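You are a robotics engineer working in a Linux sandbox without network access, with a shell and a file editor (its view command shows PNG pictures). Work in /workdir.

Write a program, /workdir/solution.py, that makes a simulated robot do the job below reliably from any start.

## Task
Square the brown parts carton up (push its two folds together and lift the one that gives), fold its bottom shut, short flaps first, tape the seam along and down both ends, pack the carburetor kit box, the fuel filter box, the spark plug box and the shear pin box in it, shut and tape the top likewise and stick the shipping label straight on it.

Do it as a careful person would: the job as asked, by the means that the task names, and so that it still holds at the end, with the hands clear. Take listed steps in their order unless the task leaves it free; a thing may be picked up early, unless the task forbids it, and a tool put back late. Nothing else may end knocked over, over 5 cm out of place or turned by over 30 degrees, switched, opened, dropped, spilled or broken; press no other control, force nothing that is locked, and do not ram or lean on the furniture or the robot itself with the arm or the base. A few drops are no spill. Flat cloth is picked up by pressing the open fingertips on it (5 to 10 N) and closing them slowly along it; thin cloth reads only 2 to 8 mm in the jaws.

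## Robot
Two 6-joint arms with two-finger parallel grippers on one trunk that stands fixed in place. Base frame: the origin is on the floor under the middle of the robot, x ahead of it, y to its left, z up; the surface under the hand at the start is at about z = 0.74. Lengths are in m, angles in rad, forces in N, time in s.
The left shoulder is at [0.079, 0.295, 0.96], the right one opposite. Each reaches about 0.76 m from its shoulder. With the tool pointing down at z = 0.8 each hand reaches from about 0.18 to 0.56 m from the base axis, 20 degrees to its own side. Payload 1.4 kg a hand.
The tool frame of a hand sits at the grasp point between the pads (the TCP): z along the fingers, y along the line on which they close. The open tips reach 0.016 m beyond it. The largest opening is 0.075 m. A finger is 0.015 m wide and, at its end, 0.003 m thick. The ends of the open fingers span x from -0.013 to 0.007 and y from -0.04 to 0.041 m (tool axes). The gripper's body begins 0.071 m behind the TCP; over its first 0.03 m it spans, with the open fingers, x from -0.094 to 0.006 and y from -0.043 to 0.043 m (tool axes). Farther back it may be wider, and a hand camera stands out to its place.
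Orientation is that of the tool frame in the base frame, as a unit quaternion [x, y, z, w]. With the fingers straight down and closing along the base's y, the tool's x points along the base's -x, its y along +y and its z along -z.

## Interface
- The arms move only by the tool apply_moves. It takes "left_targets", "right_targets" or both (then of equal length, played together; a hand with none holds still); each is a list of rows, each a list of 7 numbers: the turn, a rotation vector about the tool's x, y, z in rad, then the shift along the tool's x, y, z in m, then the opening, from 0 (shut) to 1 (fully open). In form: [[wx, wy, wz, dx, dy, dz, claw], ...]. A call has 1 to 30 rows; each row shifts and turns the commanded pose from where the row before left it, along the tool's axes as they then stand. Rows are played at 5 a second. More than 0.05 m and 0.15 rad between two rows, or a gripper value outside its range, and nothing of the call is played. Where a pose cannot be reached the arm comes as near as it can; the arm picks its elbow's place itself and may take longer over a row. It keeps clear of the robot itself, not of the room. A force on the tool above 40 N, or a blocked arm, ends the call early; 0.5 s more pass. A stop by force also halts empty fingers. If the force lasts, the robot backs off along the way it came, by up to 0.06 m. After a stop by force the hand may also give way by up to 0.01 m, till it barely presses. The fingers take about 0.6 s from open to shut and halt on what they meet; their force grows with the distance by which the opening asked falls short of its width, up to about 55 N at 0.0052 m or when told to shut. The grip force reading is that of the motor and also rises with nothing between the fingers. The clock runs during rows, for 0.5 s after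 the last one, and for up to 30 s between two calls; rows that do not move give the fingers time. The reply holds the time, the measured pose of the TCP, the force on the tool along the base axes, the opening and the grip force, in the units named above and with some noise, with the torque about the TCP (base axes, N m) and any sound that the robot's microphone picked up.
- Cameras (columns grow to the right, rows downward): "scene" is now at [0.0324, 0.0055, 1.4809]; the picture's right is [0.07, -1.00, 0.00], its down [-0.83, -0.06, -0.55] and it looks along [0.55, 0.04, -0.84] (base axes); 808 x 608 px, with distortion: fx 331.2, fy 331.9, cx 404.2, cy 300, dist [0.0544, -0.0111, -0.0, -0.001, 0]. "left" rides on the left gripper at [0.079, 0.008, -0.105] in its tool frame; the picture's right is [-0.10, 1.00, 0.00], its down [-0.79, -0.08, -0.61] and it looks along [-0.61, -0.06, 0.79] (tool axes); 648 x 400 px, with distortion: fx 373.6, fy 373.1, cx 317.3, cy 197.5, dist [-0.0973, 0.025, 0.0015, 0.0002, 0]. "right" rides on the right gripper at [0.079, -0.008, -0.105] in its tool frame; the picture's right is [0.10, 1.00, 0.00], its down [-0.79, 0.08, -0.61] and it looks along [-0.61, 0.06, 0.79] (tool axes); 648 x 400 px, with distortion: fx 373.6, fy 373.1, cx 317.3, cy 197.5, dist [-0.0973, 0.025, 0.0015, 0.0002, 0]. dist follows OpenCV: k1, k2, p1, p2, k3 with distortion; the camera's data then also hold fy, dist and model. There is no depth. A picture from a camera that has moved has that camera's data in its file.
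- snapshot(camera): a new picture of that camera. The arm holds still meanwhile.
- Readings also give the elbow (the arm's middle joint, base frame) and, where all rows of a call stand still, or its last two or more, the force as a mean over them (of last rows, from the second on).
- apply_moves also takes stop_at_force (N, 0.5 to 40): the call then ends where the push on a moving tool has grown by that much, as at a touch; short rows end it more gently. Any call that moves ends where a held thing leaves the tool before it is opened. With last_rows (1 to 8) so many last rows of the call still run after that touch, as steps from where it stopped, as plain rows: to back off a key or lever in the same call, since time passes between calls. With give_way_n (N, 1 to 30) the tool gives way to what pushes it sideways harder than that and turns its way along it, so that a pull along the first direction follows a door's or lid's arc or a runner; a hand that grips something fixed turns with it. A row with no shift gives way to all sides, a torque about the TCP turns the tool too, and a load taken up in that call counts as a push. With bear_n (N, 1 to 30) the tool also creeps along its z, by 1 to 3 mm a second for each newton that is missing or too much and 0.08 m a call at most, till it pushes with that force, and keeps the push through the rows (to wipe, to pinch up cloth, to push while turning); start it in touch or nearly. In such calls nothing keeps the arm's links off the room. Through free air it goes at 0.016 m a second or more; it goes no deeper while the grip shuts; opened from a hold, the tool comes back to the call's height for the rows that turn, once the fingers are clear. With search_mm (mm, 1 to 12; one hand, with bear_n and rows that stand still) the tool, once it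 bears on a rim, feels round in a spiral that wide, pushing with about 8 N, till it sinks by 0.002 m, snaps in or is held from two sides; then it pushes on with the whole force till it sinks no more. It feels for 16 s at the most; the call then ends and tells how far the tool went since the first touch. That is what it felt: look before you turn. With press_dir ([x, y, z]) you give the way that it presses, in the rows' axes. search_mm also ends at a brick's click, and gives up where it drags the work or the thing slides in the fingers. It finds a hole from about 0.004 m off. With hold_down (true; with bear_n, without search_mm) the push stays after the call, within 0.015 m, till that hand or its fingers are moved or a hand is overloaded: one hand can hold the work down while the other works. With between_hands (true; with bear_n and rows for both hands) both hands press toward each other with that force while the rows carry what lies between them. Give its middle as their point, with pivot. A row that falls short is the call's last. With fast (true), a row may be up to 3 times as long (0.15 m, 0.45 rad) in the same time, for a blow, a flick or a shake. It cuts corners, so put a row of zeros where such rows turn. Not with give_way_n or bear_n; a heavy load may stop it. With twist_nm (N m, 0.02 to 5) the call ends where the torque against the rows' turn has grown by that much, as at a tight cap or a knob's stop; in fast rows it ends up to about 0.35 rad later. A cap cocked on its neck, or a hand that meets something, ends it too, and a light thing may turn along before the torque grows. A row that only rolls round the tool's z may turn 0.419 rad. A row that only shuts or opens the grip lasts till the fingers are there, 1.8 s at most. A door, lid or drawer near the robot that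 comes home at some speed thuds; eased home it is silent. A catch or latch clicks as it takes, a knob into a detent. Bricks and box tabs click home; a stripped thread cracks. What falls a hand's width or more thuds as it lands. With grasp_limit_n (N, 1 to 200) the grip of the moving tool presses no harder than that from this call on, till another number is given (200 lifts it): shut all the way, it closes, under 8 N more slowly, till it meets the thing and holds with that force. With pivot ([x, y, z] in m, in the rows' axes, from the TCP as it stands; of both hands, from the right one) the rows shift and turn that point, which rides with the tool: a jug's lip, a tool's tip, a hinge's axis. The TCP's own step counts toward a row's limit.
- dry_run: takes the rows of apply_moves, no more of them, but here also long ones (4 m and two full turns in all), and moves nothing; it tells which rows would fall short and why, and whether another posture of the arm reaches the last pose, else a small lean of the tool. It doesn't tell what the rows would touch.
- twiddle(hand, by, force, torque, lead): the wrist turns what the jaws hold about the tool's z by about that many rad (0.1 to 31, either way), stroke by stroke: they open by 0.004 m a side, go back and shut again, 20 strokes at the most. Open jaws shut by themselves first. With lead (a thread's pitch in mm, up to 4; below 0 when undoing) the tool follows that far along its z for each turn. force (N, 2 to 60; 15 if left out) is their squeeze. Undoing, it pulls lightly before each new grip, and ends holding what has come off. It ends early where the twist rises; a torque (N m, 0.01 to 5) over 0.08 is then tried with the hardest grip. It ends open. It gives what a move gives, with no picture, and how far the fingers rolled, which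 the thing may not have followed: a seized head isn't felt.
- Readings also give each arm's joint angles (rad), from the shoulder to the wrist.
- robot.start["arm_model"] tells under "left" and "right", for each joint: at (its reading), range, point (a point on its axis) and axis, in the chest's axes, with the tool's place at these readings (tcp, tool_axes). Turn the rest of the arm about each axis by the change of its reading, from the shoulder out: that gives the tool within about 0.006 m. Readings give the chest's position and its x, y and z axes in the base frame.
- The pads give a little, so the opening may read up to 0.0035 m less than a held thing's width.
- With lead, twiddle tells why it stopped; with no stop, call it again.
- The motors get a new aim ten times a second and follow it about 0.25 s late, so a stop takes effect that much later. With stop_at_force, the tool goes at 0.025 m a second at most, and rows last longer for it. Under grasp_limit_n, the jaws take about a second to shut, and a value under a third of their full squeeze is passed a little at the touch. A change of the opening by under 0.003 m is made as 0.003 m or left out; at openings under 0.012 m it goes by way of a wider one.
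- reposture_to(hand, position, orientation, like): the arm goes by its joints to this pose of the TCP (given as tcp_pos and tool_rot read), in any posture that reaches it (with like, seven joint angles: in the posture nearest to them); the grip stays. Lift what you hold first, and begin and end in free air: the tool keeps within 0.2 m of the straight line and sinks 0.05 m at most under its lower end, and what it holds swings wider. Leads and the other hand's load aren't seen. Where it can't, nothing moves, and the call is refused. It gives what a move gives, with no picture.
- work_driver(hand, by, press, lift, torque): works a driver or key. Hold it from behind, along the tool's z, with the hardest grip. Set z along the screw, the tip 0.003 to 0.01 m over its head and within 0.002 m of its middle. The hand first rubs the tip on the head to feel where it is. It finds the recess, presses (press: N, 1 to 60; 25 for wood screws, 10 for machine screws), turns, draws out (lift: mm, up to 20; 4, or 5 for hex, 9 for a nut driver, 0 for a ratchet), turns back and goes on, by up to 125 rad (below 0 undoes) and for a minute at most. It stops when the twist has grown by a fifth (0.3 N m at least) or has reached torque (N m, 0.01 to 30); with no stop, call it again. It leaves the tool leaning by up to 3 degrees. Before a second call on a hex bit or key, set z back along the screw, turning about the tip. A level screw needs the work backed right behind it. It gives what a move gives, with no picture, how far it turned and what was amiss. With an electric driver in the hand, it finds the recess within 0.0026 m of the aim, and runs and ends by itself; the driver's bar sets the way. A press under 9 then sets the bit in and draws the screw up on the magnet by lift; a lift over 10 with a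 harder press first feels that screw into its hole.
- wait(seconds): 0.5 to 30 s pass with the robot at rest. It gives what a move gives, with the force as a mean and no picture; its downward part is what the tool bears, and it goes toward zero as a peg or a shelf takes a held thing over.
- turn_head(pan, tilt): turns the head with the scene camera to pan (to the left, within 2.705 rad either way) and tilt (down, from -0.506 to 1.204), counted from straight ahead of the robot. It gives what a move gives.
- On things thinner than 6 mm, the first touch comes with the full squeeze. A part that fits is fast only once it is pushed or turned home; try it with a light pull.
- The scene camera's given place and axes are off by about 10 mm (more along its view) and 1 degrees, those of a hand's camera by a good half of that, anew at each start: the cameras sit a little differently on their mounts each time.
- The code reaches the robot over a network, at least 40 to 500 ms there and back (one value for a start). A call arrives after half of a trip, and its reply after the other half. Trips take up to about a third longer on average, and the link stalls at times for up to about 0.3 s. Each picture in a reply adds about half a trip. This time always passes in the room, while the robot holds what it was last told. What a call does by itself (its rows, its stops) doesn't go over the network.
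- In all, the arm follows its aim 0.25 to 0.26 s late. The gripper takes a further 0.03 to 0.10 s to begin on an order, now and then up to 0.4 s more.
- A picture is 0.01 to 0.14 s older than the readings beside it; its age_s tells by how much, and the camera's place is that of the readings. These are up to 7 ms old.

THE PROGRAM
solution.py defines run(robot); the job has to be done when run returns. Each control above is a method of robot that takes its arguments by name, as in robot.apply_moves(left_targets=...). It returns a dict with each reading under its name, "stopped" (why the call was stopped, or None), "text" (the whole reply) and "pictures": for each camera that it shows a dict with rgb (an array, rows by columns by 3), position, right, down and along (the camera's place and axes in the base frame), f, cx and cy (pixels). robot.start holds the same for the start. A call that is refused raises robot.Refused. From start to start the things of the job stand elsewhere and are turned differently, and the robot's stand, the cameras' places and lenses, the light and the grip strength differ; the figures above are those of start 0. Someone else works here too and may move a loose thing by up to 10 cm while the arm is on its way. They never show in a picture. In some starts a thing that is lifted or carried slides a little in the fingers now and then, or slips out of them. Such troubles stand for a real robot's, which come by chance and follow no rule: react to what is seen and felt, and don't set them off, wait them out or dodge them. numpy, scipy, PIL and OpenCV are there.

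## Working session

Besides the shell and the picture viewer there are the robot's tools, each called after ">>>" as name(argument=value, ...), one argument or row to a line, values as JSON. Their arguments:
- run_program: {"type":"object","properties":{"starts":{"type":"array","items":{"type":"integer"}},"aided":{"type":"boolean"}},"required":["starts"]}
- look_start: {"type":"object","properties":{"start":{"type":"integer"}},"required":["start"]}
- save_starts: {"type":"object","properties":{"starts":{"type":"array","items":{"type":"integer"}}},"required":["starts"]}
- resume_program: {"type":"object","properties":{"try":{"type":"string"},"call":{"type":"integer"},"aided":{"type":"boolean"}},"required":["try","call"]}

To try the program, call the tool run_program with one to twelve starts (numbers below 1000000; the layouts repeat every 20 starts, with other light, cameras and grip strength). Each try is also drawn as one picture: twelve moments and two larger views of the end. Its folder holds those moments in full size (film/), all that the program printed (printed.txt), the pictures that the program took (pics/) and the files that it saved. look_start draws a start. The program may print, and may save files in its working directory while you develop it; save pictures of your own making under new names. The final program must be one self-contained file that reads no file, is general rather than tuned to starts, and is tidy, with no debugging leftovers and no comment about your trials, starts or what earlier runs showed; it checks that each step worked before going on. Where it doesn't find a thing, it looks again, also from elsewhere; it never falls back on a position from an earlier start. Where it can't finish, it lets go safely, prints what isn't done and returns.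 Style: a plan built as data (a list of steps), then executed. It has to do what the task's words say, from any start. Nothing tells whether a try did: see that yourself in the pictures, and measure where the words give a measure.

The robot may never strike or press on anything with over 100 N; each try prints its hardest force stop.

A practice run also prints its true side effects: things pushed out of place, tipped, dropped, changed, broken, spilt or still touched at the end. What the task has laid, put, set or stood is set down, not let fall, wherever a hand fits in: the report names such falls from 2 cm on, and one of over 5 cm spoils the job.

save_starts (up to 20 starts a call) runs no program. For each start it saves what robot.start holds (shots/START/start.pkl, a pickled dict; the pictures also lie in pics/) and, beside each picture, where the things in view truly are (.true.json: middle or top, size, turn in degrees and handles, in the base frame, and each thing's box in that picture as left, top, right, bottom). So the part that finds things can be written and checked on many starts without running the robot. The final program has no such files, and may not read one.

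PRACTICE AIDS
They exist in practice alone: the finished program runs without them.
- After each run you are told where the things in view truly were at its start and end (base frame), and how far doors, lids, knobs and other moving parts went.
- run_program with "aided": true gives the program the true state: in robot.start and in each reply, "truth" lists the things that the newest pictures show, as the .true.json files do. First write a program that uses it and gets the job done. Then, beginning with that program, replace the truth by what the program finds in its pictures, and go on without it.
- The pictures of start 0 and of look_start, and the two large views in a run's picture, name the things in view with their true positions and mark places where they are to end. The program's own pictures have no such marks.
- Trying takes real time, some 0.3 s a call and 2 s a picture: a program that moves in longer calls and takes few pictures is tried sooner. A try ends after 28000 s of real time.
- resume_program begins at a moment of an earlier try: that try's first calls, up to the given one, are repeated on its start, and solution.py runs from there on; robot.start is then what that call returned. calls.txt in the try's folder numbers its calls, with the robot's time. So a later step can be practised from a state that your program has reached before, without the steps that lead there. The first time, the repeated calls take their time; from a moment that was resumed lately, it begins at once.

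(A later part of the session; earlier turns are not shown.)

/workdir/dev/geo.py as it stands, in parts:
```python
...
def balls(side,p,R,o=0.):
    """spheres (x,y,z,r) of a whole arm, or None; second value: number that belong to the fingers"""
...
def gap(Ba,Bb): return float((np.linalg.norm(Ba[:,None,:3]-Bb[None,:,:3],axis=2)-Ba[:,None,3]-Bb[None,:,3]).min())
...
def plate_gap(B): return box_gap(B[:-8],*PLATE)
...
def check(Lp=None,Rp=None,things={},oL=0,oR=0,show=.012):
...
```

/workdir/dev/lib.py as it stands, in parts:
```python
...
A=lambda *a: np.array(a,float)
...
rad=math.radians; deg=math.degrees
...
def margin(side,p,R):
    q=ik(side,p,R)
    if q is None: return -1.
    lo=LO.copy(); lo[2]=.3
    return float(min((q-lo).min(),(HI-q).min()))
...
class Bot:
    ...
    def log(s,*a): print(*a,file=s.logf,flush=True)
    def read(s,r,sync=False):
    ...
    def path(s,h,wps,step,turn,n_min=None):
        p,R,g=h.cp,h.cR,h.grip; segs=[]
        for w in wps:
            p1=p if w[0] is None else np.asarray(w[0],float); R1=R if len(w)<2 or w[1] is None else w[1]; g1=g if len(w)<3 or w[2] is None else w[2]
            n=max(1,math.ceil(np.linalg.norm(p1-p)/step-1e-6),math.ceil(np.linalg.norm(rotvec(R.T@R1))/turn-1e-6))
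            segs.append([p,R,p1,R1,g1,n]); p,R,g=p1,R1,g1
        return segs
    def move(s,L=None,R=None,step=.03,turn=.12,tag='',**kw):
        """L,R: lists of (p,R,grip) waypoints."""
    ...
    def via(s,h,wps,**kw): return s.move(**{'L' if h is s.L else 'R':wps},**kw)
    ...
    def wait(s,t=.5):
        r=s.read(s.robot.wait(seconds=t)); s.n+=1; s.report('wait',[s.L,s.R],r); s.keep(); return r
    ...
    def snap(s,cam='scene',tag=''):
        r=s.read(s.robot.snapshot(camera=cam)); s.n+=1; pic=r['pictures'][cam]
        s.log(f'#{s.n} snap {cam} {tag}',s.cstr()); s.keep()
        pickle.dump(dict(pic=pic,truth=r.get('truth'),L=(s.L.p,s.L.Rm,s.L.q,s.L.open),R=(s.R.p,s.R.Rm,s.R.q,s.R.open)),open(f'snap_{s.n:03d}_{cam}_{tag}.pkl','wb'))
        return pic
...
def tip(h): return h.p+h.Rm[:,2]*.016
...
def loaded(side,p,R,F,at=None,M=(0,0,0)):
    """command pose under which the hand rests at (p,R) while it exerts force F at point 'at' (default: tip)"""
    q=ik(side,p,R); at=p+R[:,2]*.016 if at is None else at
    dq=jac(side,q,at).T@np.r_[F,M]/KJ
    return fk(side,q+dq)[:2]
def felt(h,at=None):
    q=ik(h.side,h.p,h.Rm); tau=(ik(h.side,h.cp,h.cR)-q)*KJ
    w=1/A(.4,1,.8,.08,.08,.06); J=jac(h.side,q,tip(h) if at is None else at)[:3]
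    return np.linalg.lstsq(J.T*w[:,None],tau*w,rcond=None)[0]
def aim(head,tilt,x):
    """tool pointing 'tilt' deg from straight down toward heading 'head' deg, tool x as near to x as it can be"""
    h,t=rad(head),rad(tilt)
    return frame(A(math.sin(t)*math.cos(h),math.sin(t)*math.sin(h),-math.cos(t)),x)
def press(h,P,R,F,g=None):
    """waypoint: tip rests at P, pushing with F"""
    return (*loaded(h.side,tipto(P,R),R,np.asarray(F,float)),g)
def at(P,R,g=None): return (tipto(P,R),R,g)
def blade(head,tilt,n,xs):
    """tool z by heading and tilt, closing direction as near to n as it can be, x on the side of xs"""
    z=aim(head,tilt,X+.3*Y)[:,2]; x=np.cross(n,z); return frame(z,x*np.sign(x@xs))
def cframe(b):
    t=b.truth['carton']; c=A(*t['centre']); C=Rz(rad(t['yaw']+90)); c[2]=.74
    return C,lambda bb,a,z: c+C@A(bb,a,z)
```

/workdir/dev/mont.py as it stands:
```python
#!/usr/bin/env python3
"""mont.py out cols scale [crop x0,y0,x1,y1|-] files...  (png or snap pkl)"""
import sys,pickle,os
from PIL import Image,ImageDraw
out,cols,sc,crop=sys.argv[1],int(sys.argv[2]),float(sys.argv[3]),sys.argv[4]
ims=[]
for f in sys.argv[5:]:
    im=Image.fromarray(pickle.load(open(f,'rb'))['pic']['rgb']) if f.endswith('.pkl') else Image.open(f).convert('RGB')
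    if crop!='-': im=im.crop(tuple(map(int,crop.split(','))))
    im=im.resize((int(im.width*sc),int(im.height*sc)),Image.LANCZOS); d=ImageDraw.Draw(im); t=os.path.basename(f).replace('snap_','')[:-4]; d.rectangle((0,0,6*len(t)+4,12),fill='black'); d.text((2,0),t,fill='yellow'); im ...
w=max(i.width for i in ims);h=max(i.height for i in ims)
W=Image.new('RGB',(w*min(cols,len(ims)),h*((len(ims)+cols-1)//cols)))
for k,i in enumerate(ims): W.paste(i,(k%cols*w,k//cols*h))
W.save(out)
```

>>> resume_program(
  try="018_start8",
  call=5,
  aided=true,
)

```text
start 8: the program ran to its end; ended at 32 s after 16 calls; force stops 0; side effects: parcel back is still touched; picture: runs/019_start8/film.png
truly, at the start (base frame, m): brown parts carton middle [0.43, 0.015, 0.742], turned -90.0 degrees; carburetor kit box middle [0.516, 0.378, 0.757], turned -5.0 degrees; brown parts carton inside top [0.383, 0.015, 0.818], turned -90.0 degrees; fuel filter box middle [0.53, 0.284, 0.761], turned -42.0 degrees; spark plug box middle [0.313, 0.286, 0.753], turned 172.0 degrees; shear pin box middle [0.327, 0.404, 0.755], turned -26.0 degrees; shipping label middle [0.6, -0.305, 0.815], turned -90.0 degrees; brown parts carton back bottom flap middle [0.339, -0.135, 0.751], turned to 0.0 degrees (shut 90.0, open 0.0); brown parts carton front bottom flap middle [0.339, 0.015, 0.742], turned to 0.0 degrees (shut 90.0, open 0.0); brown parts carton left bottom flap middle [0.343, 0.045, 0.748], turned to 0.0 degrees (shut 90.0, open 0.0); brown parts carton back wall middle [0.43, -0.135, 0.751], turned to 178.0 degrees (shut 90.0, open 0.0); brown parts carton left wall middle [0.43, 0.045, 0.748], turned to 2.0 degrees (shut 90.0, open 0.0); brown parts carton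 left top flap middle [0.517, 0.045, 0.748], turned to 0.0 degrees (shut 90.0, open 0.0); brown parts carton back top flap middle [0.521, -0.135, 0.751], turned to 0.0 degrees (shut 90.0, open 0.0); brown parts carton front top flap middle [0.521, 0.015, 0.742], turned to 0.0 degrees (shut 90.0, open 0.0)
truly, at the end (base frame, m): carburetor kit box middle [0.516, 0.378, 0.757], turned -5.0 degrees; brown parts carton inside top [0.384, 0.072, 0.822], turned -88.0 degrees; fuel filter box middle [0.53, 0.284, 0.761], turned -42.0 degrees; spark plug box middle [0.313, 0.286, 0.753], turned 172.0 degrees; shipping label middle [0.6, -0.305, 0.815], turned -90.0 degrees; brown parts carton back wall middle [0.436, -0.074, 0.749], turned to 178.0 degrees (shut 90.0, open 0.0); brown parts carton back top flap middle [0.527, -0.071, 0.749], turned to 0.0 degrees (shut 90.0, open 0.0); brown parts carton back bottom flap middle [0.345, -0.077, 0.749], turned to 0.4 degrees (shut 90.0, open 0.0); brown parts carton front bottom flap middle [0.34, 0.073, 0.745], turned to 0.0 degrees (shut 90.0, open 0.0); brown parts carton front top flap middle [0.522, 0.079, 0.745], turned to 0.0 degrees (shut 90.0, open 0.0); brown parts carton left bottom flap middle [0.343, 0.103, 0.753], turned to -0.0 degrees (shut 90.0, open 0.0); brown parts carton left wall middle [0.43, 0.106, 0.753], turned to 2.0 degrees (shut 90.0, open 0.0); brown parts carton left top flap middle [0.517, 0.109, 0.753], turned to -0.0 degrees (shut 90.0, open 0.0); label feeder middle [0.626, -0.305, 0.777], turned -90.0 degrees; carton leaflet middle [0.779, 0.03, 0.873], turned -90.0 degrees; red tape gun middle [0.439, -0.441, 0.769], turned 2.0 degrees
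truly, parts that move: brown parts carton back bottom flap turns from 90 (shut) to 0 (open) degrees: 0 at the start, 0 to 0.5 on the way, 0.4 at the end; brown parts carton front bottom flap turns from 90 (shut) to 0 (open) degrees: 0 at the start, 0 to 0 on the way, 0 at the end; brown parts carton left bottom flap turns from 90 (shut) to 0 (open) degrees: 0 at the start, 0 to 0 on the way, -0 at the end; brown parts carton back wall turns from 90 (shut) to 0 (open) degrees: 178 at the start, 178 to 178 on the way, 178 at the end; brown parts carton left wall turns from 90 (shut) to 0 (open) degrees: 2 at the start, 2 to 2 on the way, 2 at the end; brown parts carton left top flap turns from 90 (shut) to 0 (open) degrees: 0 at the start, 0 to 0 on the way, -0 at the end; brown parts carton back top flap turns from 90 (shut) to 0 (open) degrees: 0 at the start, 0 to 0 on the way, 0 at the end; brown parts carton front top flap turns from 90 (shut) to 0 (open) degrees: 0 at the start, 0 to 0 on the way, 0 at the end
```

```bash
cd /workdir; cut -c1-220 $(dev/last)/log.txt; python3 dev/mont.py pics/a.png 2 0.9 - $(dev/last)/snap_*.pkl
```

```text
resumed /workdir/runs/018_start8/state.pkl 8.1 8.2 0.0008
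#1  L 302,101,852 e0,1,-2 F1,0,1 o0 R 464,-42,791 e4,0,7 F-4,-2,2 o0   | C[430,76,742]y-90t0 lw2.0
#2 down L 285,-51,766 e6,-5,19 F-4,1,9 o0 R 465,-44,765 e66,48,69 F-1,1,20 o0   | C[431,76,745]y-88t2 lw2.0
#3 snap left  lw2.0
#4 arc0 L 317,-43,778 e-4,3,-7 F-1,-1,-3 o0   | lw2.0
    felt [ 0.4 -0.1  0.3]
#5 arc5 L 322,-46,789 e-3,3,-9 F-1,2,-1 o0   | lw2.0
    felt [-0.6  0.3  1.5]
#6 arc10 L 328,-49,802 e-2,3,-9 F-1,0,-2 o0   | lw2.0
    felt [-1.   0.3  2.1]
#7 arc20 L 330,-45,810 e-2,4,-9 F-1,0,-3 o0   | lw2.0
    felt [-0.9  0.2  1.4]
#8 arc30 L 334,-42,817 e-1,4,-8 F-1,3,-2 o0   | lw2.0
    felt [-0.7  0.1  0.5]
#9 snap scene  lw2.0
#10 arc45 L 336,-42,826 e-1,4,-9 F0,0,-2 o0   | lw2.0
    felt [-1.   0.2  0.7]
#11 arc60 L 347,-40,833 e-2,3,-8 F-2,2,-2 o0   | lw2.0
    felt [-0.8  0.3  0.3]
#12 arc75 L 362,-39,841 e0,1,1 F-2,3,1 o0   | lw2.0
    felt [ 0.1 -0.1 -0.3]
#13 snap scene  lw2.0
#14  L 283,-45,780 e1,1,-3 F1,-3,0 o0   | lw2.0
#15 wait L 283,-45,780 e1,1,-3 F0,-2,0 o0 R 463,-44,765 e65,49,69 F0,0,20 o0   | lw2.0
#16 snap scene  lw2.0
```

View /workdir/pics/a.png

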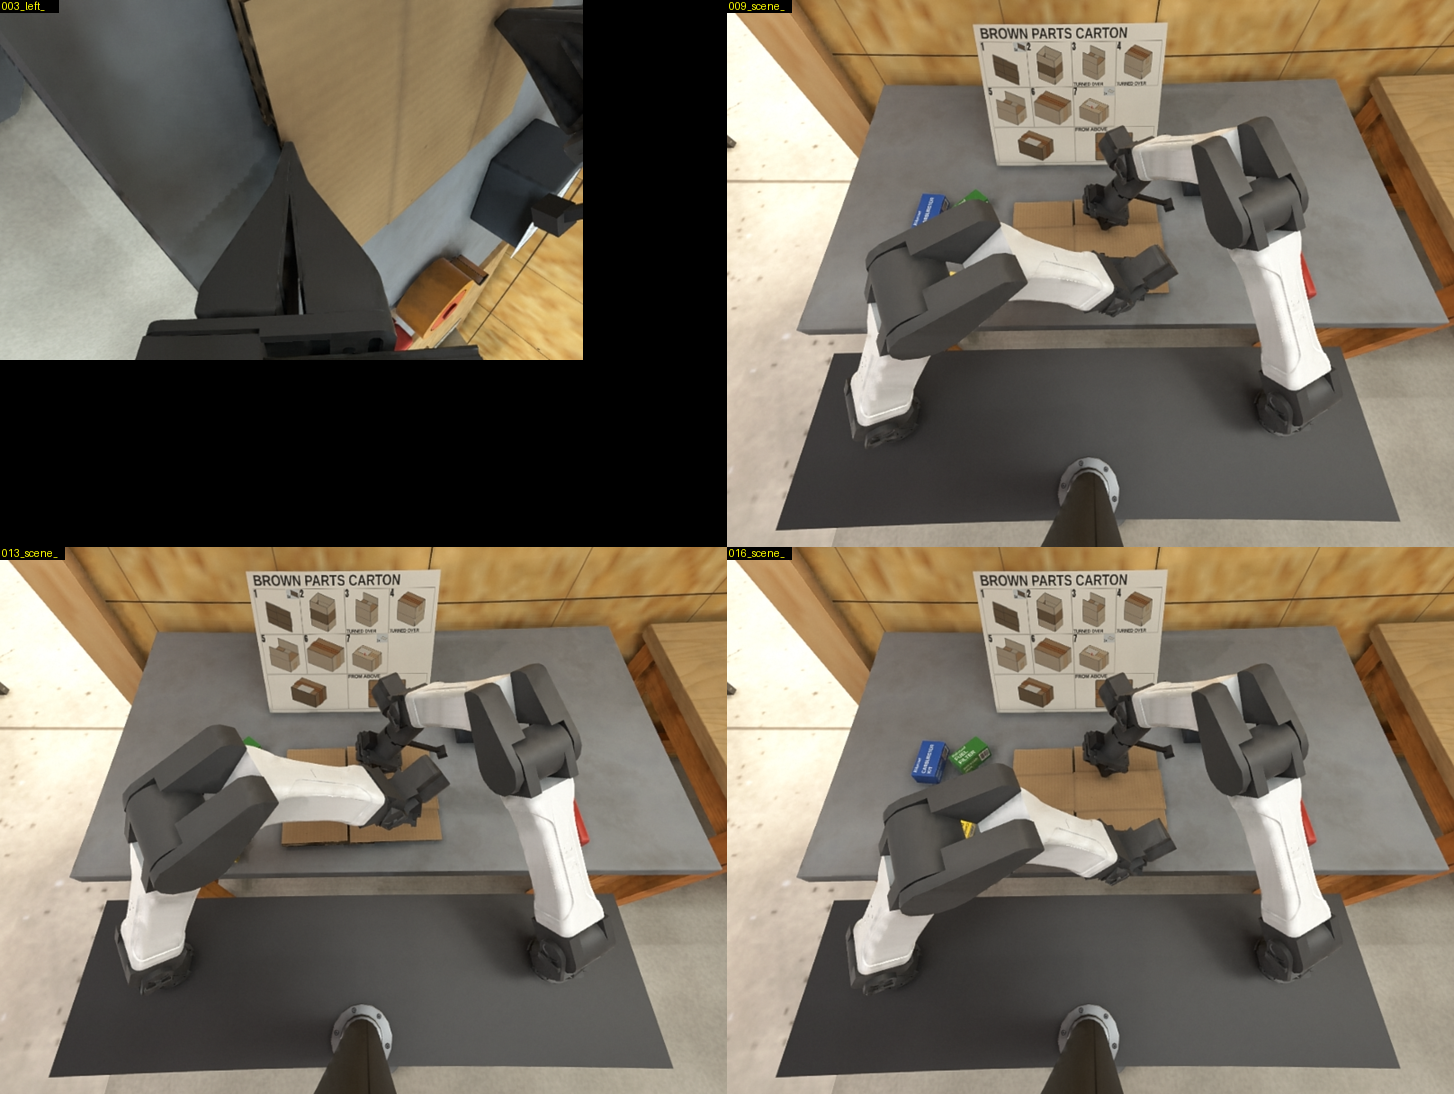

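```bash
cd /workdir; cat > solution.py <<'EOF'
import sys; sys.path.insert(0,'/workdir/dev')
from lib import *
def run(robot):
    b=Bot(robot); L,R=b.L,b.R
    C,W=cframe(b)
    RR=C@aim(90,28,-Y); RL=C@blade(-25,33,A(.866,0,.5),Y)
    b.move(L=[at(W(-.12,.02,.1),RL),at(W(-.12,.02,.1),RL)],R=[at(W(.03,-.13,.1),RR),at(W(.03,-.09,.03),RR)])
    b.move(L=[at(W(-.158,-.125,.06),RL),at(W(-.158,-.125,-.012),RL),at(W(-.158,-.125,-.010),RL)],R=[at(W(.03,-.09,.02),RR),at(W(.03,-.09,.003),RR),press(R,W(.03,-.09,.012),RR,(0,0,-22))],tag='down')
    if 'out of reach' in b.last['text']: return
    z0=tip(L)[2]-.74
    b.via(L,[at(W(-.135,-.125,z0-.005),RL),press(L,W(-.135,-.125,z0),RL,C@A(7,0,-3))],step=.006,tag='slide')
    b.snap('left')
    b0=(C.T@(tip(L)-W(0,0,0)))[0]; b.log(z0,b0)
    def arc(al,Fr,Ft):
        a=rad(al); r=A(-math.cos(a),0,math.sin(a)); t=A(math.sin(a),0,math.cos(a))
        b.via(L,[press(L,W(*(A(b0+.075,-.125,z0)+.075*r)),RL,C@(Ft*t-Fr*r))],step=.006,tag=f'arc{al}'); b.log('    felt',felt(L).round(1))
    arc(0,7,0)
    for al in (5,10,20,30): arc(al,7,min(4,al*.4))
    b.snap('left')
    for al in (45,60,75): arc(al,4,4)
    b.snap('left')
    b.via(L,[at(W(-.08,-.125,.05),RL),at(W(-.15,-.125,.03),RL)],step=.01); b.wait(2)
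    b.snap('scene')
EOF
```

```text
(no output)
```

>>> resume_program(
  try="018_start8",
  call=5,
  aided=true,
)

```text
start 8: the program ran to its end; ended at 15 s after 2 calls; force stops 0; side effects: parcel back is still touched; picture: runs/020_start8/film.png
truly, at the start (base frame, m): brown parts carton middle [0.43, 0.015, 0.742], turned -90.0 degrees; carburetor kit box middle [0.516, 0.378, 0.757], turned -5.0 degrees; brown parts carton inside top [0.383, 0.015, 0.818], turned -90.0 degrees; fuel filter box middle [0.53, 0.284, 0.761], turned -42.0 degrees; spark plug box middle [0.313, 0.286, 0.753], turned 172.0 degrees; shear pin box middle [0.327, 0.404, 0.755], turned -26.0 degrees; shipping label middle [0.6, -0.305, 0.815], turned -90.0 degrees; brown parts carton back bottom flap middle [0.339, -0.135, 0.751], turned to 0.0 degrees (shut 90.0, open 0.0); brown parts carton front bottom flap middle [0.339, 0.015, 0.742], turned to 0.0 degrees (shut 90.0, open 0.0); brown parts carton left bottom flap middle [0.343, 0.045, 0.748], turned to 0.0 degrees (shut 90.0, open 0.0); brown parts carton back wall middle [0.43, -0.135, 0.751], turned to 178.0 degrees (shut 90.0, open 0.0); brown parts carton left wall middle [0.43, 0.045, 0.748], turned to 2.0 degrees (shut 90.0, open 0.0); brown parts carton left top flap middle [0.517, 0.045, 0.748], turned to 0.0 degrees (shut 90.0, open 0.0); brown parts carton back top flap middle [0.521, -0.135, 0.751], turned to 0.0 degrees (shut 90.0, open 0.0); brown parts carton front top flap middle [0.521, 0.015, 0.742], turned to 0.0 degrees (shut 90.0, open 0.0)
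truly, at the end (base frame, m): brown parts carton middle [0.43, 0.076, 0.742], turned -90.0 degrees; carburetor kit box middle [0.516, 0.378, 0.757], turned -5.0 degrees; brown parts carton inside top [0.383, 0.076, 0.819], turned -90.0 degrees; fuel filter box middle [0.53, 0.284, 0.761], turned -42.0 degrees; spark plug box middle [0.313, 0.286, 0.753], turned 172.0 degrees; shear pin box middle [0.327, 0.404, 0.755], turned -26.0 degrees; brown parts carton back wall middle [0.431, -0.074, 0.751], turned to 178.0 degrees (shut 90.0, open 0.0); brown parts carton back bottom flap middle [0.339, -0.074, 0.751], turned to 0.0 degrees (shut 90.0, open 0.0); brown parts carton back top flap middle [0.522, -0.074, 0.751], turned to 0.0 degrees (shut 90.0, open 0.0); brown parts carton front top flap middle [0.522, 0.076, 0.742], turned to 0.0 degrees (shut 90.0, open 0.0); brown parts carton front bottom flap middle [0.339, 0.075, 0.742], turned to 0.0 degrees (shut 90.0, open 0.0); brown parts carton left wall middle [0.43, 0.106, 0.748], turned to 2.0 degrees (shut 90.0, open 0.0); brown parts carton left top flap middle [0.518, 0.106, 0.748], turned to 0.0 degrees (shut 90.0, open 0.0); brown parts carton left bottom flap middle [0.343, 0.106, 0.748], turned to 0.0 degrees (shut 90.0, open 0.0); carton leaflet middle [0.779, 0.03, 0.873], turned -90.0 degrees; label feeder middle [0.626, -0.305, 0.777], turned -90.0 degrees
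truly, parts that move: brown parts carton back bottom flap turns from 90 (shut) to 0 (open) degrees: 0 at the start, 0 to 0 on the way, 0 at the end; brown parts carton front bottom flap turns from 90 (shut) to 0 (open) degrees: 0 at the start, 0 to 0 on the way, 0 at the end; brown parts carton left bottom flap turns from 90 (shut) to 0 (open) degrees: 0 at the start, 0 to 0 on the way, 0 at the end; brown parts carton back wall turns from 90 (shut) to 0 (open) degrees: 178 at the start, 178 to 178 on the way, 178 at the end; brown parts carton left wall turns from 90 (shut) to 0 (open) degrees: 2 at the start, 2 to 2 on the way, 2 at the end; brown parts carton left top flap turns from 90 (shut) to 0 (open) degrees: 0 at the start, 0 to 0 on the way, 0 at the end; brown parts carton back top flap turns from 90 (shut) to 0 (open) degrees: 0 at the start, 0 to 0 on the way, 0 at the end; brown parts carton front top flap turns from 90 (shut) to 0 (open) degrees: 0 at the start, 0 to 0 on the way, 0 at the end
```

```bash
cd /workdir; cut -c1-220 $(dev/last)/log.txt; python3 dev/mont.py pics/a.png 2 0.7 - $(dev/last)/snap_*.pkl
```

```text
resumed /workdir/runs/018_start8/state.pkl 8.1 8.2 0.0008
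#1  L 302,101,851 e0,1,-2 F1,-1,0 o0 R 460,-23,789 e0,-2,5 F-7,-4,1 o0   | C[430,76,742]y-90t0 lw2.0
#2 down L 266,-49,756 e2,-3,13 F-2,1,6 o0 R 464,-21,771 e66,54,78 F-1,0,5 o0  left hand out of reach, approached as far as the arm can: row 9 (row 9: the arm would meet the robot's body; short by 0.005 m and 0.0 rad) | CTraceback (most recent call last):
  File "/workdir/dev/mont.py", line 8, in <module>
    im=Image.fromarray(pickle.load(open(f,'rb'))['pic']['rgb']) if f.endswith('.pkl') else Image.open(f).convert('RGB')
                                   ~~~~^^^^^^^^
FileNotFoundError: [Errno 2] No such file or directory: '/workdir/runs/020_start8/snap_*.pkl'
```

```bash
cd /workdir; python3 - <<'EOF'
s=open('dev/lib.py').read()
i=s.index('def press('); j=s.index('def blade(')
s=s[:i]+'''TIP=A(0,0,.016)
def press(h,P,R,F,g=None,pt=TIP):
    """waypoint: tool point pt rests at P, pushing with F"""
    return (*loaded(h.side,P-R@pt,R,np.asarray(F,float),at=P),g)
def at(P,R,g=None,pt=TIP): return (P-R@pt,R,g)
def where(h,pt=TIP): return h.p+h.Rm@pt
'''+s[j:]
open('dev/lib.py','w').write(s)
EOF
cat > solution.py <<'EOF'
import sys; sys.path.insert(0,'/workdir/dev')
from geo import *
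def run(robot):
    b=Bot(robot); L,R=b.L,b.R
    C,W=cframe(b)
    RR=C@aim(90,28,-Y); RL=C@blade(-15,26,A(.906,0,.42),Y)
    pt=A(0,-.0375*np.sign(RL[0,1]),.016)
    b.log(check(at(W(-.16,-.125,-.012),RL,1,pt),at(W(.04,-.09,.012),RR),oL=.075),check(at(W(-.09,-.125,.065),RL,1,pt),at(W(.04,-.09,.012),RR),oL=.075))
    b.move(L=[at(W(-.15,.02,.1),RL,1,pt),at(W(-.15,.02,.1),RL,1,pt)],R=[at(W(.04,-.13,.1),RR),at(W(.04,-.09,.03),RR)])
    b.move(L=[at(W(-.16,-.125,.06),RL,1,pt),at(W(-.16,-.125,-.012),RL,1,pt),at(W(-.16,-.125,-.010),RL,1,pt)],R=[at(W(.04,-.09,.02),RR),at(W(.04,-.09,.003),RR),press(R,W(.04,-.09,.012),RR,(0,0,-22))],tag='down')
    if 'out of reach' in b.last['text']: return
    z0=where(L,pt)[2]-.74
    b.via(L,[at(W(-.135,-.125,z0-.005),RL,1,pt),press(L,W(-.135,-.125,z0),RL,C@A(6,0,-3),1,pt)],step=.006,tag='slide')
    b.snap('left')
    b0=(C.T@(where(L,pt)-W(0,0,0)))[0]; b.log(z0,b0)
    def arc(al,Fr,Ft):
        a=rad(al); r=A(-math.cos(a),0,math.sin(a)); t=A(math.sin(a),0,math.cos(a))
        b.via(L,[press(L,W(*(A(b0+.075,-.125,z0)+.075*r)),RL,C@(Ft*t-Fr*r),1,pt)],step=.006,tag=f'arc{al}'); b.log('    felt',felt(L,where(L,pt)).round(1))
    arc(0,6,0)
    for al in (5,10,20,30): arc(al,6,min(4,al*.4))
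    b.snap('left')
    for al in (45,60): arc(al,4,4)
    b.snap('left')
    b.via(L,[at(W(-.11,-.125,.045),RL,1,pt),at(W(-.14,-.125,.03),RL,1,pt)],step=.01); b.wait(2)
    b.snap('scene')
EOF
```

```text
(no output)
```

>>> resume_program(
  try="018_start8",
  call=5,
  aided=true,
)

```text
start 8: the program ran to its end; ended at 29 s after 16 calls; force stops 0; side effects: parcel back is still touched; parcel back bottom is still touched; picture: runs/021_start8/film.png
truly, at the start (base frame, m): brown parts carton middle [0.43, 0.015, 0.742], turned -90.0 degrees; carburetor kit box middle [0.516, 0.378, 0.757], turned -5.0 degrees; brown parts carton inside top [0.383, 0.015, 0.818], turned -90.0 degrees; fuel filter box middle [0.53, 0.284, 0.761], turned -42.0 degrees; spark plug box middle [0.313, 0.286, 0.753], turned 172.0 degrees; shear pin box middle [0.327, 0.404, 0.755], turned -26.0 degrees; shipping label middle [0.6, -0.305, 0.815], turned -90.0 degrees; brown parts carton back bottom flap middle [0.339, -0.135, 0.751], turned to 0.0 degrees (shut 90.0, open 0.0); brown parts carton front bottom flap middle [0.339, 0.015, 0.742], turned to 0.0 degrees (shut 90.0, open 0.0); brown parts carton left bottom flap middle [0.343, 0.045, 0.748], turned to 0.0 degrees (shut 90.0, open 0.0); brown parts carton back wall middle [0.43, -0.135, 0.751], turned to 178.0 degrees (shut 90.0, open 0.0); brown parts carton left wall middle [0.43, 0.045, 0.748], turned to 2.0 degrees (shut 90.0, open 0.0); brown parts carton left top flap middle [0.517, 0.045, 0.748], turned to 0.0 degrees (shut 90.0, open 0.0); brown parts carton back top flap middle [0.521, -0.135, 0.751], turned to 0.0 degrees (shut 90.0, open 0.0); brown parts carton front top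 flap middle [0.521, 0.015, 0.742], turned to 0.0 degrees (shut 90.0, open 0.0)
truly, at the end (base frame, m): carburetor kit box middle [0.516, 0.378, 0.757], turned -5.0 degrees; fuel filter box middle [0.53, 0.284, 0.761], turned -42.0 degrees; spark plug box middle [0.313, 0.286, 0.753], turned 172.0 degrees; shear pin box middle [0.327, 0.404, 0.755], turned -26.0 degrees; shipping label middle [0.6, -0.305, 0.815], turned -90.0 degrees; brown parts carton back bottom flap middle [0.343, -0.074, 0.764], turned to -8.9 degrees (shut 90.0, open 0.0); brown parts carton back wall middle [0.434, -0.074, 0.753], turned to 178.0 degrees (shut 90.0, open 0.0); brown parts carton back top flap middle [0.525, -0.074, 0.751], turned to -2.3 degrees (shut 90.0, open 0.0); brown parts carton right bottom flap middle [0.346, -0.105, 0.751], turned to -0.1 degrees (shut 90.0, open 0.0); brown parts carton front top flap middle [0.524, 0.076, 0.742], turned to 2.8 degrees (shut 90.0, open 0.0); brown parts carton front bottom flap middle [0.342, 0.075, 0.749], turned to 0.0 degrees (shut 90.0, open 0.0); brown parts carton left top flap middle [0.52, 0.106, 0.748], turned to -2.2 degrees (shut 90.0, open 0.0); brown parts carton left wall middle [0.433, 0.106, 0.751], turned to 2.0 degrees (shut 90.0, open 0.0); brown parts carton left bottom flap middle [0.346, 0.106, 0.755], turned to 0.0 degrees (shut 90.0, open 0.0); carton leaflet middle [0.779, 0.03, 0.873], turned -90.0 degrees; label feeder middle [0.626, -0.305, 0.777], turned -90.0 degrees
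truly, parts that move: brown parts carton back bottom flap turns from 90 (shut) to 0 (open) degrees: 0 at the start, -8.9 to 0.5 on the way, -8.9 at the end; brown parts carton front bottom flap turns from 90 (shut) to 0 (open) degrees: 0 at the start, 0 to 0 on the way, 0 at the end; brown parts carton left bottom flap turns from 90 (shut) to 0 (open) degrees: 0 at the start, 0 to 0 on the way, 0 at the end; brown parts carton back wall turns from 90 (shut) to 0 (open) degrees: 178 at the start, 178 to 178 on the way, 178 at the end; brown parts carton left wall turns from 90 (shut) to 0 (open) degrees: 2 at the start, 2 to 2 on the way, 2 at the end; brown parts carton left top flap turns from 90 (shut) to 0 (open) degrees: 0 at the start, -2.2 to 0 on the way, -2.2 at the end; brown parts carton back top flap turns from 90 (shut) to 0 (open) degrees: 0 at the start, -2.3 to 0 on the way, -2.3 at the end; brown parts carton front top flap turns from 90 (shut) to 0 (open) degrees: 0 at the start, 0 to 2.8 on the way, 2.8 at the end
```

```bash
cd /workdir; cut -c1-220 $(dev/last)/log.txt; python3 dev/mont.py pics/a.png 2 0.7 - $(dev/last)/snap_*.pkl
```

```text
resumed /workdir/runs/018_start8/state.pkl 8.1 8.2 0.0008
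L m1.19 pl54 tb67 | R m0.94 pl264 tb73 | LR93 L m0.98 pl125 tb110 | R m0.94 pl264 tb73 | LR14
#1  L 308,99,868 e0,1,-3 F2,-2,0 o74 R 471,-22,790 e1,0,6 F3,1,0 o0   | C[430,76,742]y-90t0 lw2.0
#2 down L 298,-50,773 e1,-3,13 F-1,0,6 o74 R 469,-25,765 e62,50,75 F0,1,21 o0   | C[430,76,742]y-90t0 lw2.0
#3 slide L 322,-48,774 e-26,-2,-6 F-7,0,2 o75   | C[431,76,742]y-90t0 lw2.0
#4 snap left  lw2.0
0.002398798649255407 -0.13531558497959645
#5 arc0 L 322,-48,774 e-30,3,-15 F-7,2,0 o75   | lw2.0
    felt [ 6.1  0.1 -0.2]
#6 arc5 L 323,-48,776 e-33,5,-25 F-7,1,-2 o75   | lw2.0
    felt [5.4 0.4 3.1]
#7 arc10 L 324,-48,782 e-37,7,-32 F-5,-5,-5 o75   | bbf-3.4 lw2.0
    felt [5.9 0.3 4.3]
#8 arc20 L 326,-48,791 e-39,5,-34 F-6,1,-4 o75   | bbf-7.2 ftf1.7 lw2.0
    felt [6.2 0.5 3.9]
#9 arc30 L 327,-47,795 e-42,3,-37 F-10,3,-3 o75   | bbf-8.9 btf-2.1 ftf2.6 ltf-2.1 lw2.0
    felt [5.9 1.2 5. ]
#10 snap left  bbf-8.9 btf-2.1 ftf2.6 ltf-2.1 lw2.0
#11 arc45 L 327,-47,796 e-46,2,-46 F-9,0,-4 o75  left hand out of reach, approached as far as the arm can: row 1 (row 1: the arm would meet the other arm; short by 0.005 m and 0.017 rad) | bbf-8.9 btf-2.1 ftf2.6 ltf-2.1 
    felt [0. 0. 0.]
#12 arc60 L 328,-47,796 e-57,0,-52 F-8,-1,-4 o75  left hand out of reach, approached as far as the arm can: row 1 (row 1: the arm would meet the other arm; short by 0.005 m and 0.0 rad) | bbf-8.9 btf-2.2 ftf2.7 ltf-2.1 l
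    felt [0. 0. 0.]
#13 snap left  bbf-8.9 btf-2.2 ftf2.7 ltf-2.1 lw2.0
#14  L 328,-47,796 e11,0,-4 F-7,-1,-4 o75  left hand out of reach, approached as far as the arm can: row 1 (row 1: the arm would meet the other arm; short by 0.009 m and 0.0 rad) | bbf-8.9 btf-2.2 ftf2.7 ltf-2.2 lw2.0
#15 wait L 328,-47,796 e0,0,0 F-8,0,-3 o75 R 471,-23,766 e64,52,75 F-1,0,21 o0   | bbf-8.9 btf-2.3 ftf2.8 ltf-2.2 lw2.0
#16 snap scene  bbf-8.9 btf-2.3 ftf2.8 ltf-2.2 lw2.0
```

```bash
cd /workdir; cat > /tmp/s1.py <<'EOF'
import sys; sys.path.insert(0,'/workdir/dev')
from geo import *
c=A(.42,.075,.74); W=lambda b,a,z:c+A(b,a,z)
class H: pass
for side,lifts,pins in ((1,(-.12,),((0,-.17),(0,-.2),(-.02,-.2))),(-1,(-.16,-.2),((0,-.09),(-.02,-.09),(0,-.05)))):
  h=H(); h.side=side; g=H(); g.side=-side
  for la in lifts:
    for lh,lt in ((0,25),(-30,28),(-50,36)):
      RL=blade(lh*side,lt,A(.906,0,.42),Y*side); pt=A(0,-.0375*np.sign(RL[0,1]),.016)
      Ls=[]
      for a in (0,.6,1.2):
          r=A(-math.cos(a),0,math.sin(a)); t=A(math.sin(a),0,math.cos(a)); Ls.append(press(h,W(*(A(-.056,la,0)+.075*r)),RL,4*t*(a>0)-4*r,1,pt))
      m=min(margin(side,w[0],w[1]) for w in Ls)
      BL=[balls(side,w[0],w[1],.075)[0] for w in Ls]; pl=plate_gap(balls(side,*at(W(-.16,la,-.012),RL,1,pt)[:2],.075)[0])
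      out=[]
      for pb,pa in pins:
        best=[]
        for hd,t in ((0,0),(90,20),(90,35),(135,20),(120,35),(60,35)):
          for xh in range(-180,180,30):
            RR=aim(hd*side,t,A(math.cos(rad(xh)),side*math.sin(rad(xh)),0)); w=at(W(pb,pa,.012),RR)
            if margin(-side,w[0],w[1])<.15: continue
            w2=press(g,W(pb,pa,.012),RR,(0,0,-20))
            if margin(-side,w2[0],w2[1])<.1: continue
            B=np.vstack([balls(-side,*w[:2])[0],balls(-side,*w2[:2])[0]]); best.append((round(min(gap(B,b) for b in BL)*1e3),hd,t,xh))
        out.append(((pb,pa),max(best)))
      print(side,la,lh,lt,'m',round(m,2),'pl',round(pl*1e3),out)
EOF
python3 /tmp/s1.py
```

```text
1 -0.12 0 25 m 0.87 pl 46 [((0, -0.17), (34, 120, 35, 90)), ((0, -0.2), (48, 120, 35, -180)), ((-0.02, -0.2), (44, 120, 35, -180))]
1 -0.12 -30 28 m 1.13 pl 42 [((0, -0.17), (51, 120, 35, -150)), ((0, -0.2), (69, 120, 35, -180)), ((-0.02, -0.2), (66, 120, 35, -180))]
1 -0.12 -50 36 m 0.89 pl 35 [((0, -0.17), (60, 120, 35, -180)), ((0, -0.2), (89, 120, 35, -180)), ((-0.02, -0.2), (82, 120, 35, -180))]
-1 -0.16 0 25 m 0.84 pl 46 [((0, -0.09), (47, 120, 35, -150)), ((-0.02, -0.09), (39, 120, 35, -150)), ((0, -0.05), (69, 120, 35, -180))]
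-1 -0.16 -30 28 m 0.62 pl 42 [((0, -0.09), (64, 120, 35, -150)), ((-0.02, -0.09), (53, 120, 35, -180)), ((0, -0.05), (94, 120, 35, -180))]
-1 -0.16 -50 36 m 0.45 pl 35 [((0, -0.09), (76, 120, 35, -180)), ((-0.02, -0.09), (70, 120, 35, -180)), ((0, -0.05), (112, 120, 35, -180))]
-1 -0.2 0 25 m 0.69 pl 46 [((0, -0.09), (69, 120, 35, -180)), ((-0.02, -0.09), (61, 120, 35, -180)), ((0, -0.05), (93, 120, 35, -180))]
-1 -0.2 -30 28 m 0.5 pl 42 [((0, -0.09), (93, 120, 35, -180)), ((-0.02, -0.09), (79, 120, 35, -180)), ((0, -0.05), (120, 120, 35, -180))]
-1 -0.2 -50 36 m 0.35 pl 35 [((0, -0.09), (111, 120, 35, -180)), ((-0.02, -0.09), (99, 120, 35, -180)), ((0, -0.05), (141, 120, 35, -180))]
```

```bash
cd /workdir; python3 - <<'EOF'
s=open('solution.py').read()
s=s.replace("RR=C@aim(90,28,-Y); RL=C@blade(-15,26,A(.906,0,.42),Y)","RR=C@aim(120,33,-X); RL=C@blade(-35,30,A(.906,0,.42),Y)")
s=s.replace("W(.04,-.09,","W(-.005,-.185,").replace("W(.04,-.13,.1)","W(-.005,-.185,.1)").replace("for al in (45,60): arc","for al in (45,60,72): arc")
s=s.replace("b.via(L,[at(W(-.11,-.125,.045),RL,1,pt),at(W(-.14,-.125,.03),RL,1,pt)],step=.01)","b.via(L,[at(W(-.11,-.125,.06),RL,1,pt),at(W(-.15,-.125,.09),RL,1,pt),at(W(-.15,.05,.13),RL,1,pt)],step=.015)")
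open('solution.py','w').write(s)
EOF
```

```text
(no output)
```

>>> resume_program(
  try="018_start8",
  call=5,
  aided=true,
)

```text
start 8: the program ran to its end; ended at 35 s after 17 calls; force stops 0; side effects: parcel back is still touched; picture: runs/022_start8/film.png
truly, at the start (base frame, m): brown parts carton middle [0.43, 0.015, 0.742], turned -90.0 degrees; carburetor kit box middle [0.516, 0.378, 0.757], turned -5.0 degrees; brown parts carton inside top [0.383, 0.015, 0.818], turned -90.0 degrees; fuel filter box middle [0.53, 0.284, 0.761], turned -42.0 degrees; spark plug box middle [0.313, 0.286, 0.753], turned 172.0 degrees; shear pin box middle [0.327, 0.404, 0.755], turned -26.0 degrees; shipping label middle [0.6, -0.305, 0.815], turned -90.0 degrees; brown parts carton back bottom flap middle [0.339, -0.135, 0.751], turned to 0.0 degrees (shut 90.0, open 0.0); brown parts carton front bottom flap middle [0.339, 0.015, 0.742], turned to 0.0 degrees (shut 90.0, open 0.0); brown parts carton left bottom flap middle [0.343, 0.045, 0.748], turned to 0.0 degrees (shut 90.0, open 0.0); brown parts carton back wall middle [0.43, -0.135, 0.751], turned to 178.0 degrees (shut 90.0, open 0.0); brown parts carton left wall middle [0.43, 0.045, 0.748], turned to 2.0 degrees (shut 90.0, open 0.0); brown parts carton left top flap middle [0.517, 0.045, 0.748], turned to 0.0 degrees (shut 90.0, open 0.0); brown parts carton back top flap middle [0.521, -0.135, 0.751], turned to 0.0 degrees (shut 90.0, open 0.0); brown parts carton front top flap middle [0.521, 0.015, 0.742], turned to 0.0 degrees (shut 90.0, open 0.0)
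truly, at the end (base frame, m): carburetor kit box middle [0.516, 0.378, 0.757], turned -5.0 degrees; brown parts carton inside top [0.408, 0.079, 0.822], turned -95.0 degrees; fuel filter box middle [0.53, 0.284, 0.761], turned -42.0 degrees; spark plug box middle [0.313, 0.286, 0.753], turned 172.0 degrees; shear pin box middle [0.327, 0.404, 0.755], turned -26.0 degrees; shipping label middle [0.6, -0.305, 0.815], turned -90.0 degrees; brown parts carton right wall middle [0.439, -0.102, 0.742], turned to 2.0 degrees (shut 90.0, open 0.0); brown parts carton back wall middle [0.441, -0.072, 0.749], turned to 178.0 degrees (shut 90.0, open 0.0); brown parts carton right top flap middle [0.526, -0.11, 0.742], turned to 0.0 degrees (shut 90.0, open 0.0); brown parts carton right bottom flap middle [0.351, -0.093, 0.742], turned to 0.0 degrees (shut 90.0, open 0.0); brown parts carton back top flap middle [0.532, -0.08, 0.749], turned to 0.0 degrees (shut 90.0, open 0.0); brown parts carton back bottom flap middle [0.353, -0.064, 0.762], turned to -19.6 degrees (shut 90.0, open 0.0); brown parts carton left bottom flap middle [0.371, 0.116, 0.753], turned to 0.0 degrees (shut 90.0, open 0.0); brown parts carton front bottom flap middle [0.364, 0.086, 0.745], turned to 0.0 degrees (shut 90.0, open 0.0); brown parts carton left wall middle [0.458, 0.107, 0.753], turned to 2.0 degrees (shut 90.0, open 0.0); brown parts carton front top flap middle [0.546, 0.069, 0.745], turned to 0.0 degrees (shut 90.0, open 0.0)
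truly, parts that move: brown parts carton back bottom flap turns from 90 (shut) to 0 (open) degrees: 0 at the start, -45.8 to 0.4 on the way, -19.6 at the end; brown parts carton front bottom flap turns from 90 (shut) to 0 (open) degrees: 0 at the start, 0 to 0 on the way, 0 at the end; brown parts carton left bottom flap turns from 90 (shut) to 0 (open) degrees: 0 at the start, 0 to 0 on the way, 0 at the end; brown parts carton back wall turns from 90 (shut) to 0 (open) degrees: 178 at the start, 178 to 178 on the way, 178 at the end; brown parts carton left wall turns from 90 (shut) to 0 (open) degrees: 2 at the start, 2 to 2 on the way, 2 at the end; brown parts carton left top flap turns from 90 (shut) to 0 (open) degrees: 0 at the start, 0 to 0 on the way, 0 at the end; brown parts carton back top flap turns from 90 (shut) to 0 (open) degrees: 0 at the start, 0 to 0 on the way, 0 at the end; brown parts carton front top flap turns from 90 (shut) to 0 (open) degrees: 0 at the start, 0 to 0 on the way, 0 at the end
```

```bash
cd /workdir; cut -c1-220 $(dev/last)/log.txt; python3 dev/mont.py pics/a.png 2 0.7 - $(dev/last)/snap_*.pkl
```

```text
resumed /workdir/runs/018_start8/state.pkl 8.1 8.2 0.0008
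L m1.03 pl49 tb65 | R m0.48 pl202 tb47 | LR80 L m1.24 pl122 tb110 | R m0.48 pl202 tb47 | LR51
#1  L 308,102,868 e1,1,-1 F2,-2,0 o74 R 432,-115,790 e3,2,6 F3,1,1 o0   | C[430,76,742]y-90t0 lw2.0
#2 down L 300,-48,777 e2,-4,17 F-3,2,10 o74 R 433,-119,756 e-3,31,68 F-1,2,19 o0   | C[430,75,745]y-90t2 lw2.0
#3 slide L 322,-43,778 e-26,-3,-7 F-7,1,3 o75   | C[431,75,745]y-90t2 lw2.0
#4 snap left  lw2.0
0.006606501790789809 -0.13528286752976593
#5 arc0 L 323,-43,779 e-31,4,-17 F-8,4,0 o75   | lw2.0
    felt [ 6.1 -0.3 -1. ]
#6 arc5 L 324,-43,780 e-34,8,-28 F-6,0,-2 o75   | lw2.0
    felt [5.2 0.5 3.2]
#7 arc10 L 325,-43,786 e-39,11,-36 F-6,0,-4 o75   | bbf-4.5 lw2.0
    felt [5.4 0.6 5. ]
#8 arc20 L 331,-38,794 e-36,13,-38 F-5,-1,-6 o75   | bbf-10 lw2.0
    felt [4.1 0.9 7. ]
#9 arc30 L 336,-35,799 e-35,13,-40 F-4,1,-7 o75   | bbf-15 lw2.0
    felt [3.3 1.1 7.9]
#10 snap left  bbf-15 lw2.0
#11 arc45 L 343,-34,812 e-31,12,-36 F-7,3,-5 o75   | bbf-26 lw2.0
    felt [2.9 0.6 6.6]
#12 arc60 L 352,-32,821 e-34,10,-33 F-8,4,-3 o75   | bbf-34 lw2.0
    felt [3.9 0.6 5.1]
#13 arc72 L 363,-32,831 e-33,8,-23 F-11,7,0 o75   | bbf-46 lw2.0
    felt [ 5.1 -0.2  1. ]
#14 snap left  bbf-46 lw2.0
#15  L 310,128,901 e3,-3,1 F2,-3,1 o74   | bbf-20 lw2.0
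#16 wait L 310,128,901 e3,-2,1 F1,-2,0 o74 R 439,-116,756 e4,33,68 F3,2,18 o0   | bbf-20 lw2.0
#17 snap scene  bbf-20 lw2.0
```

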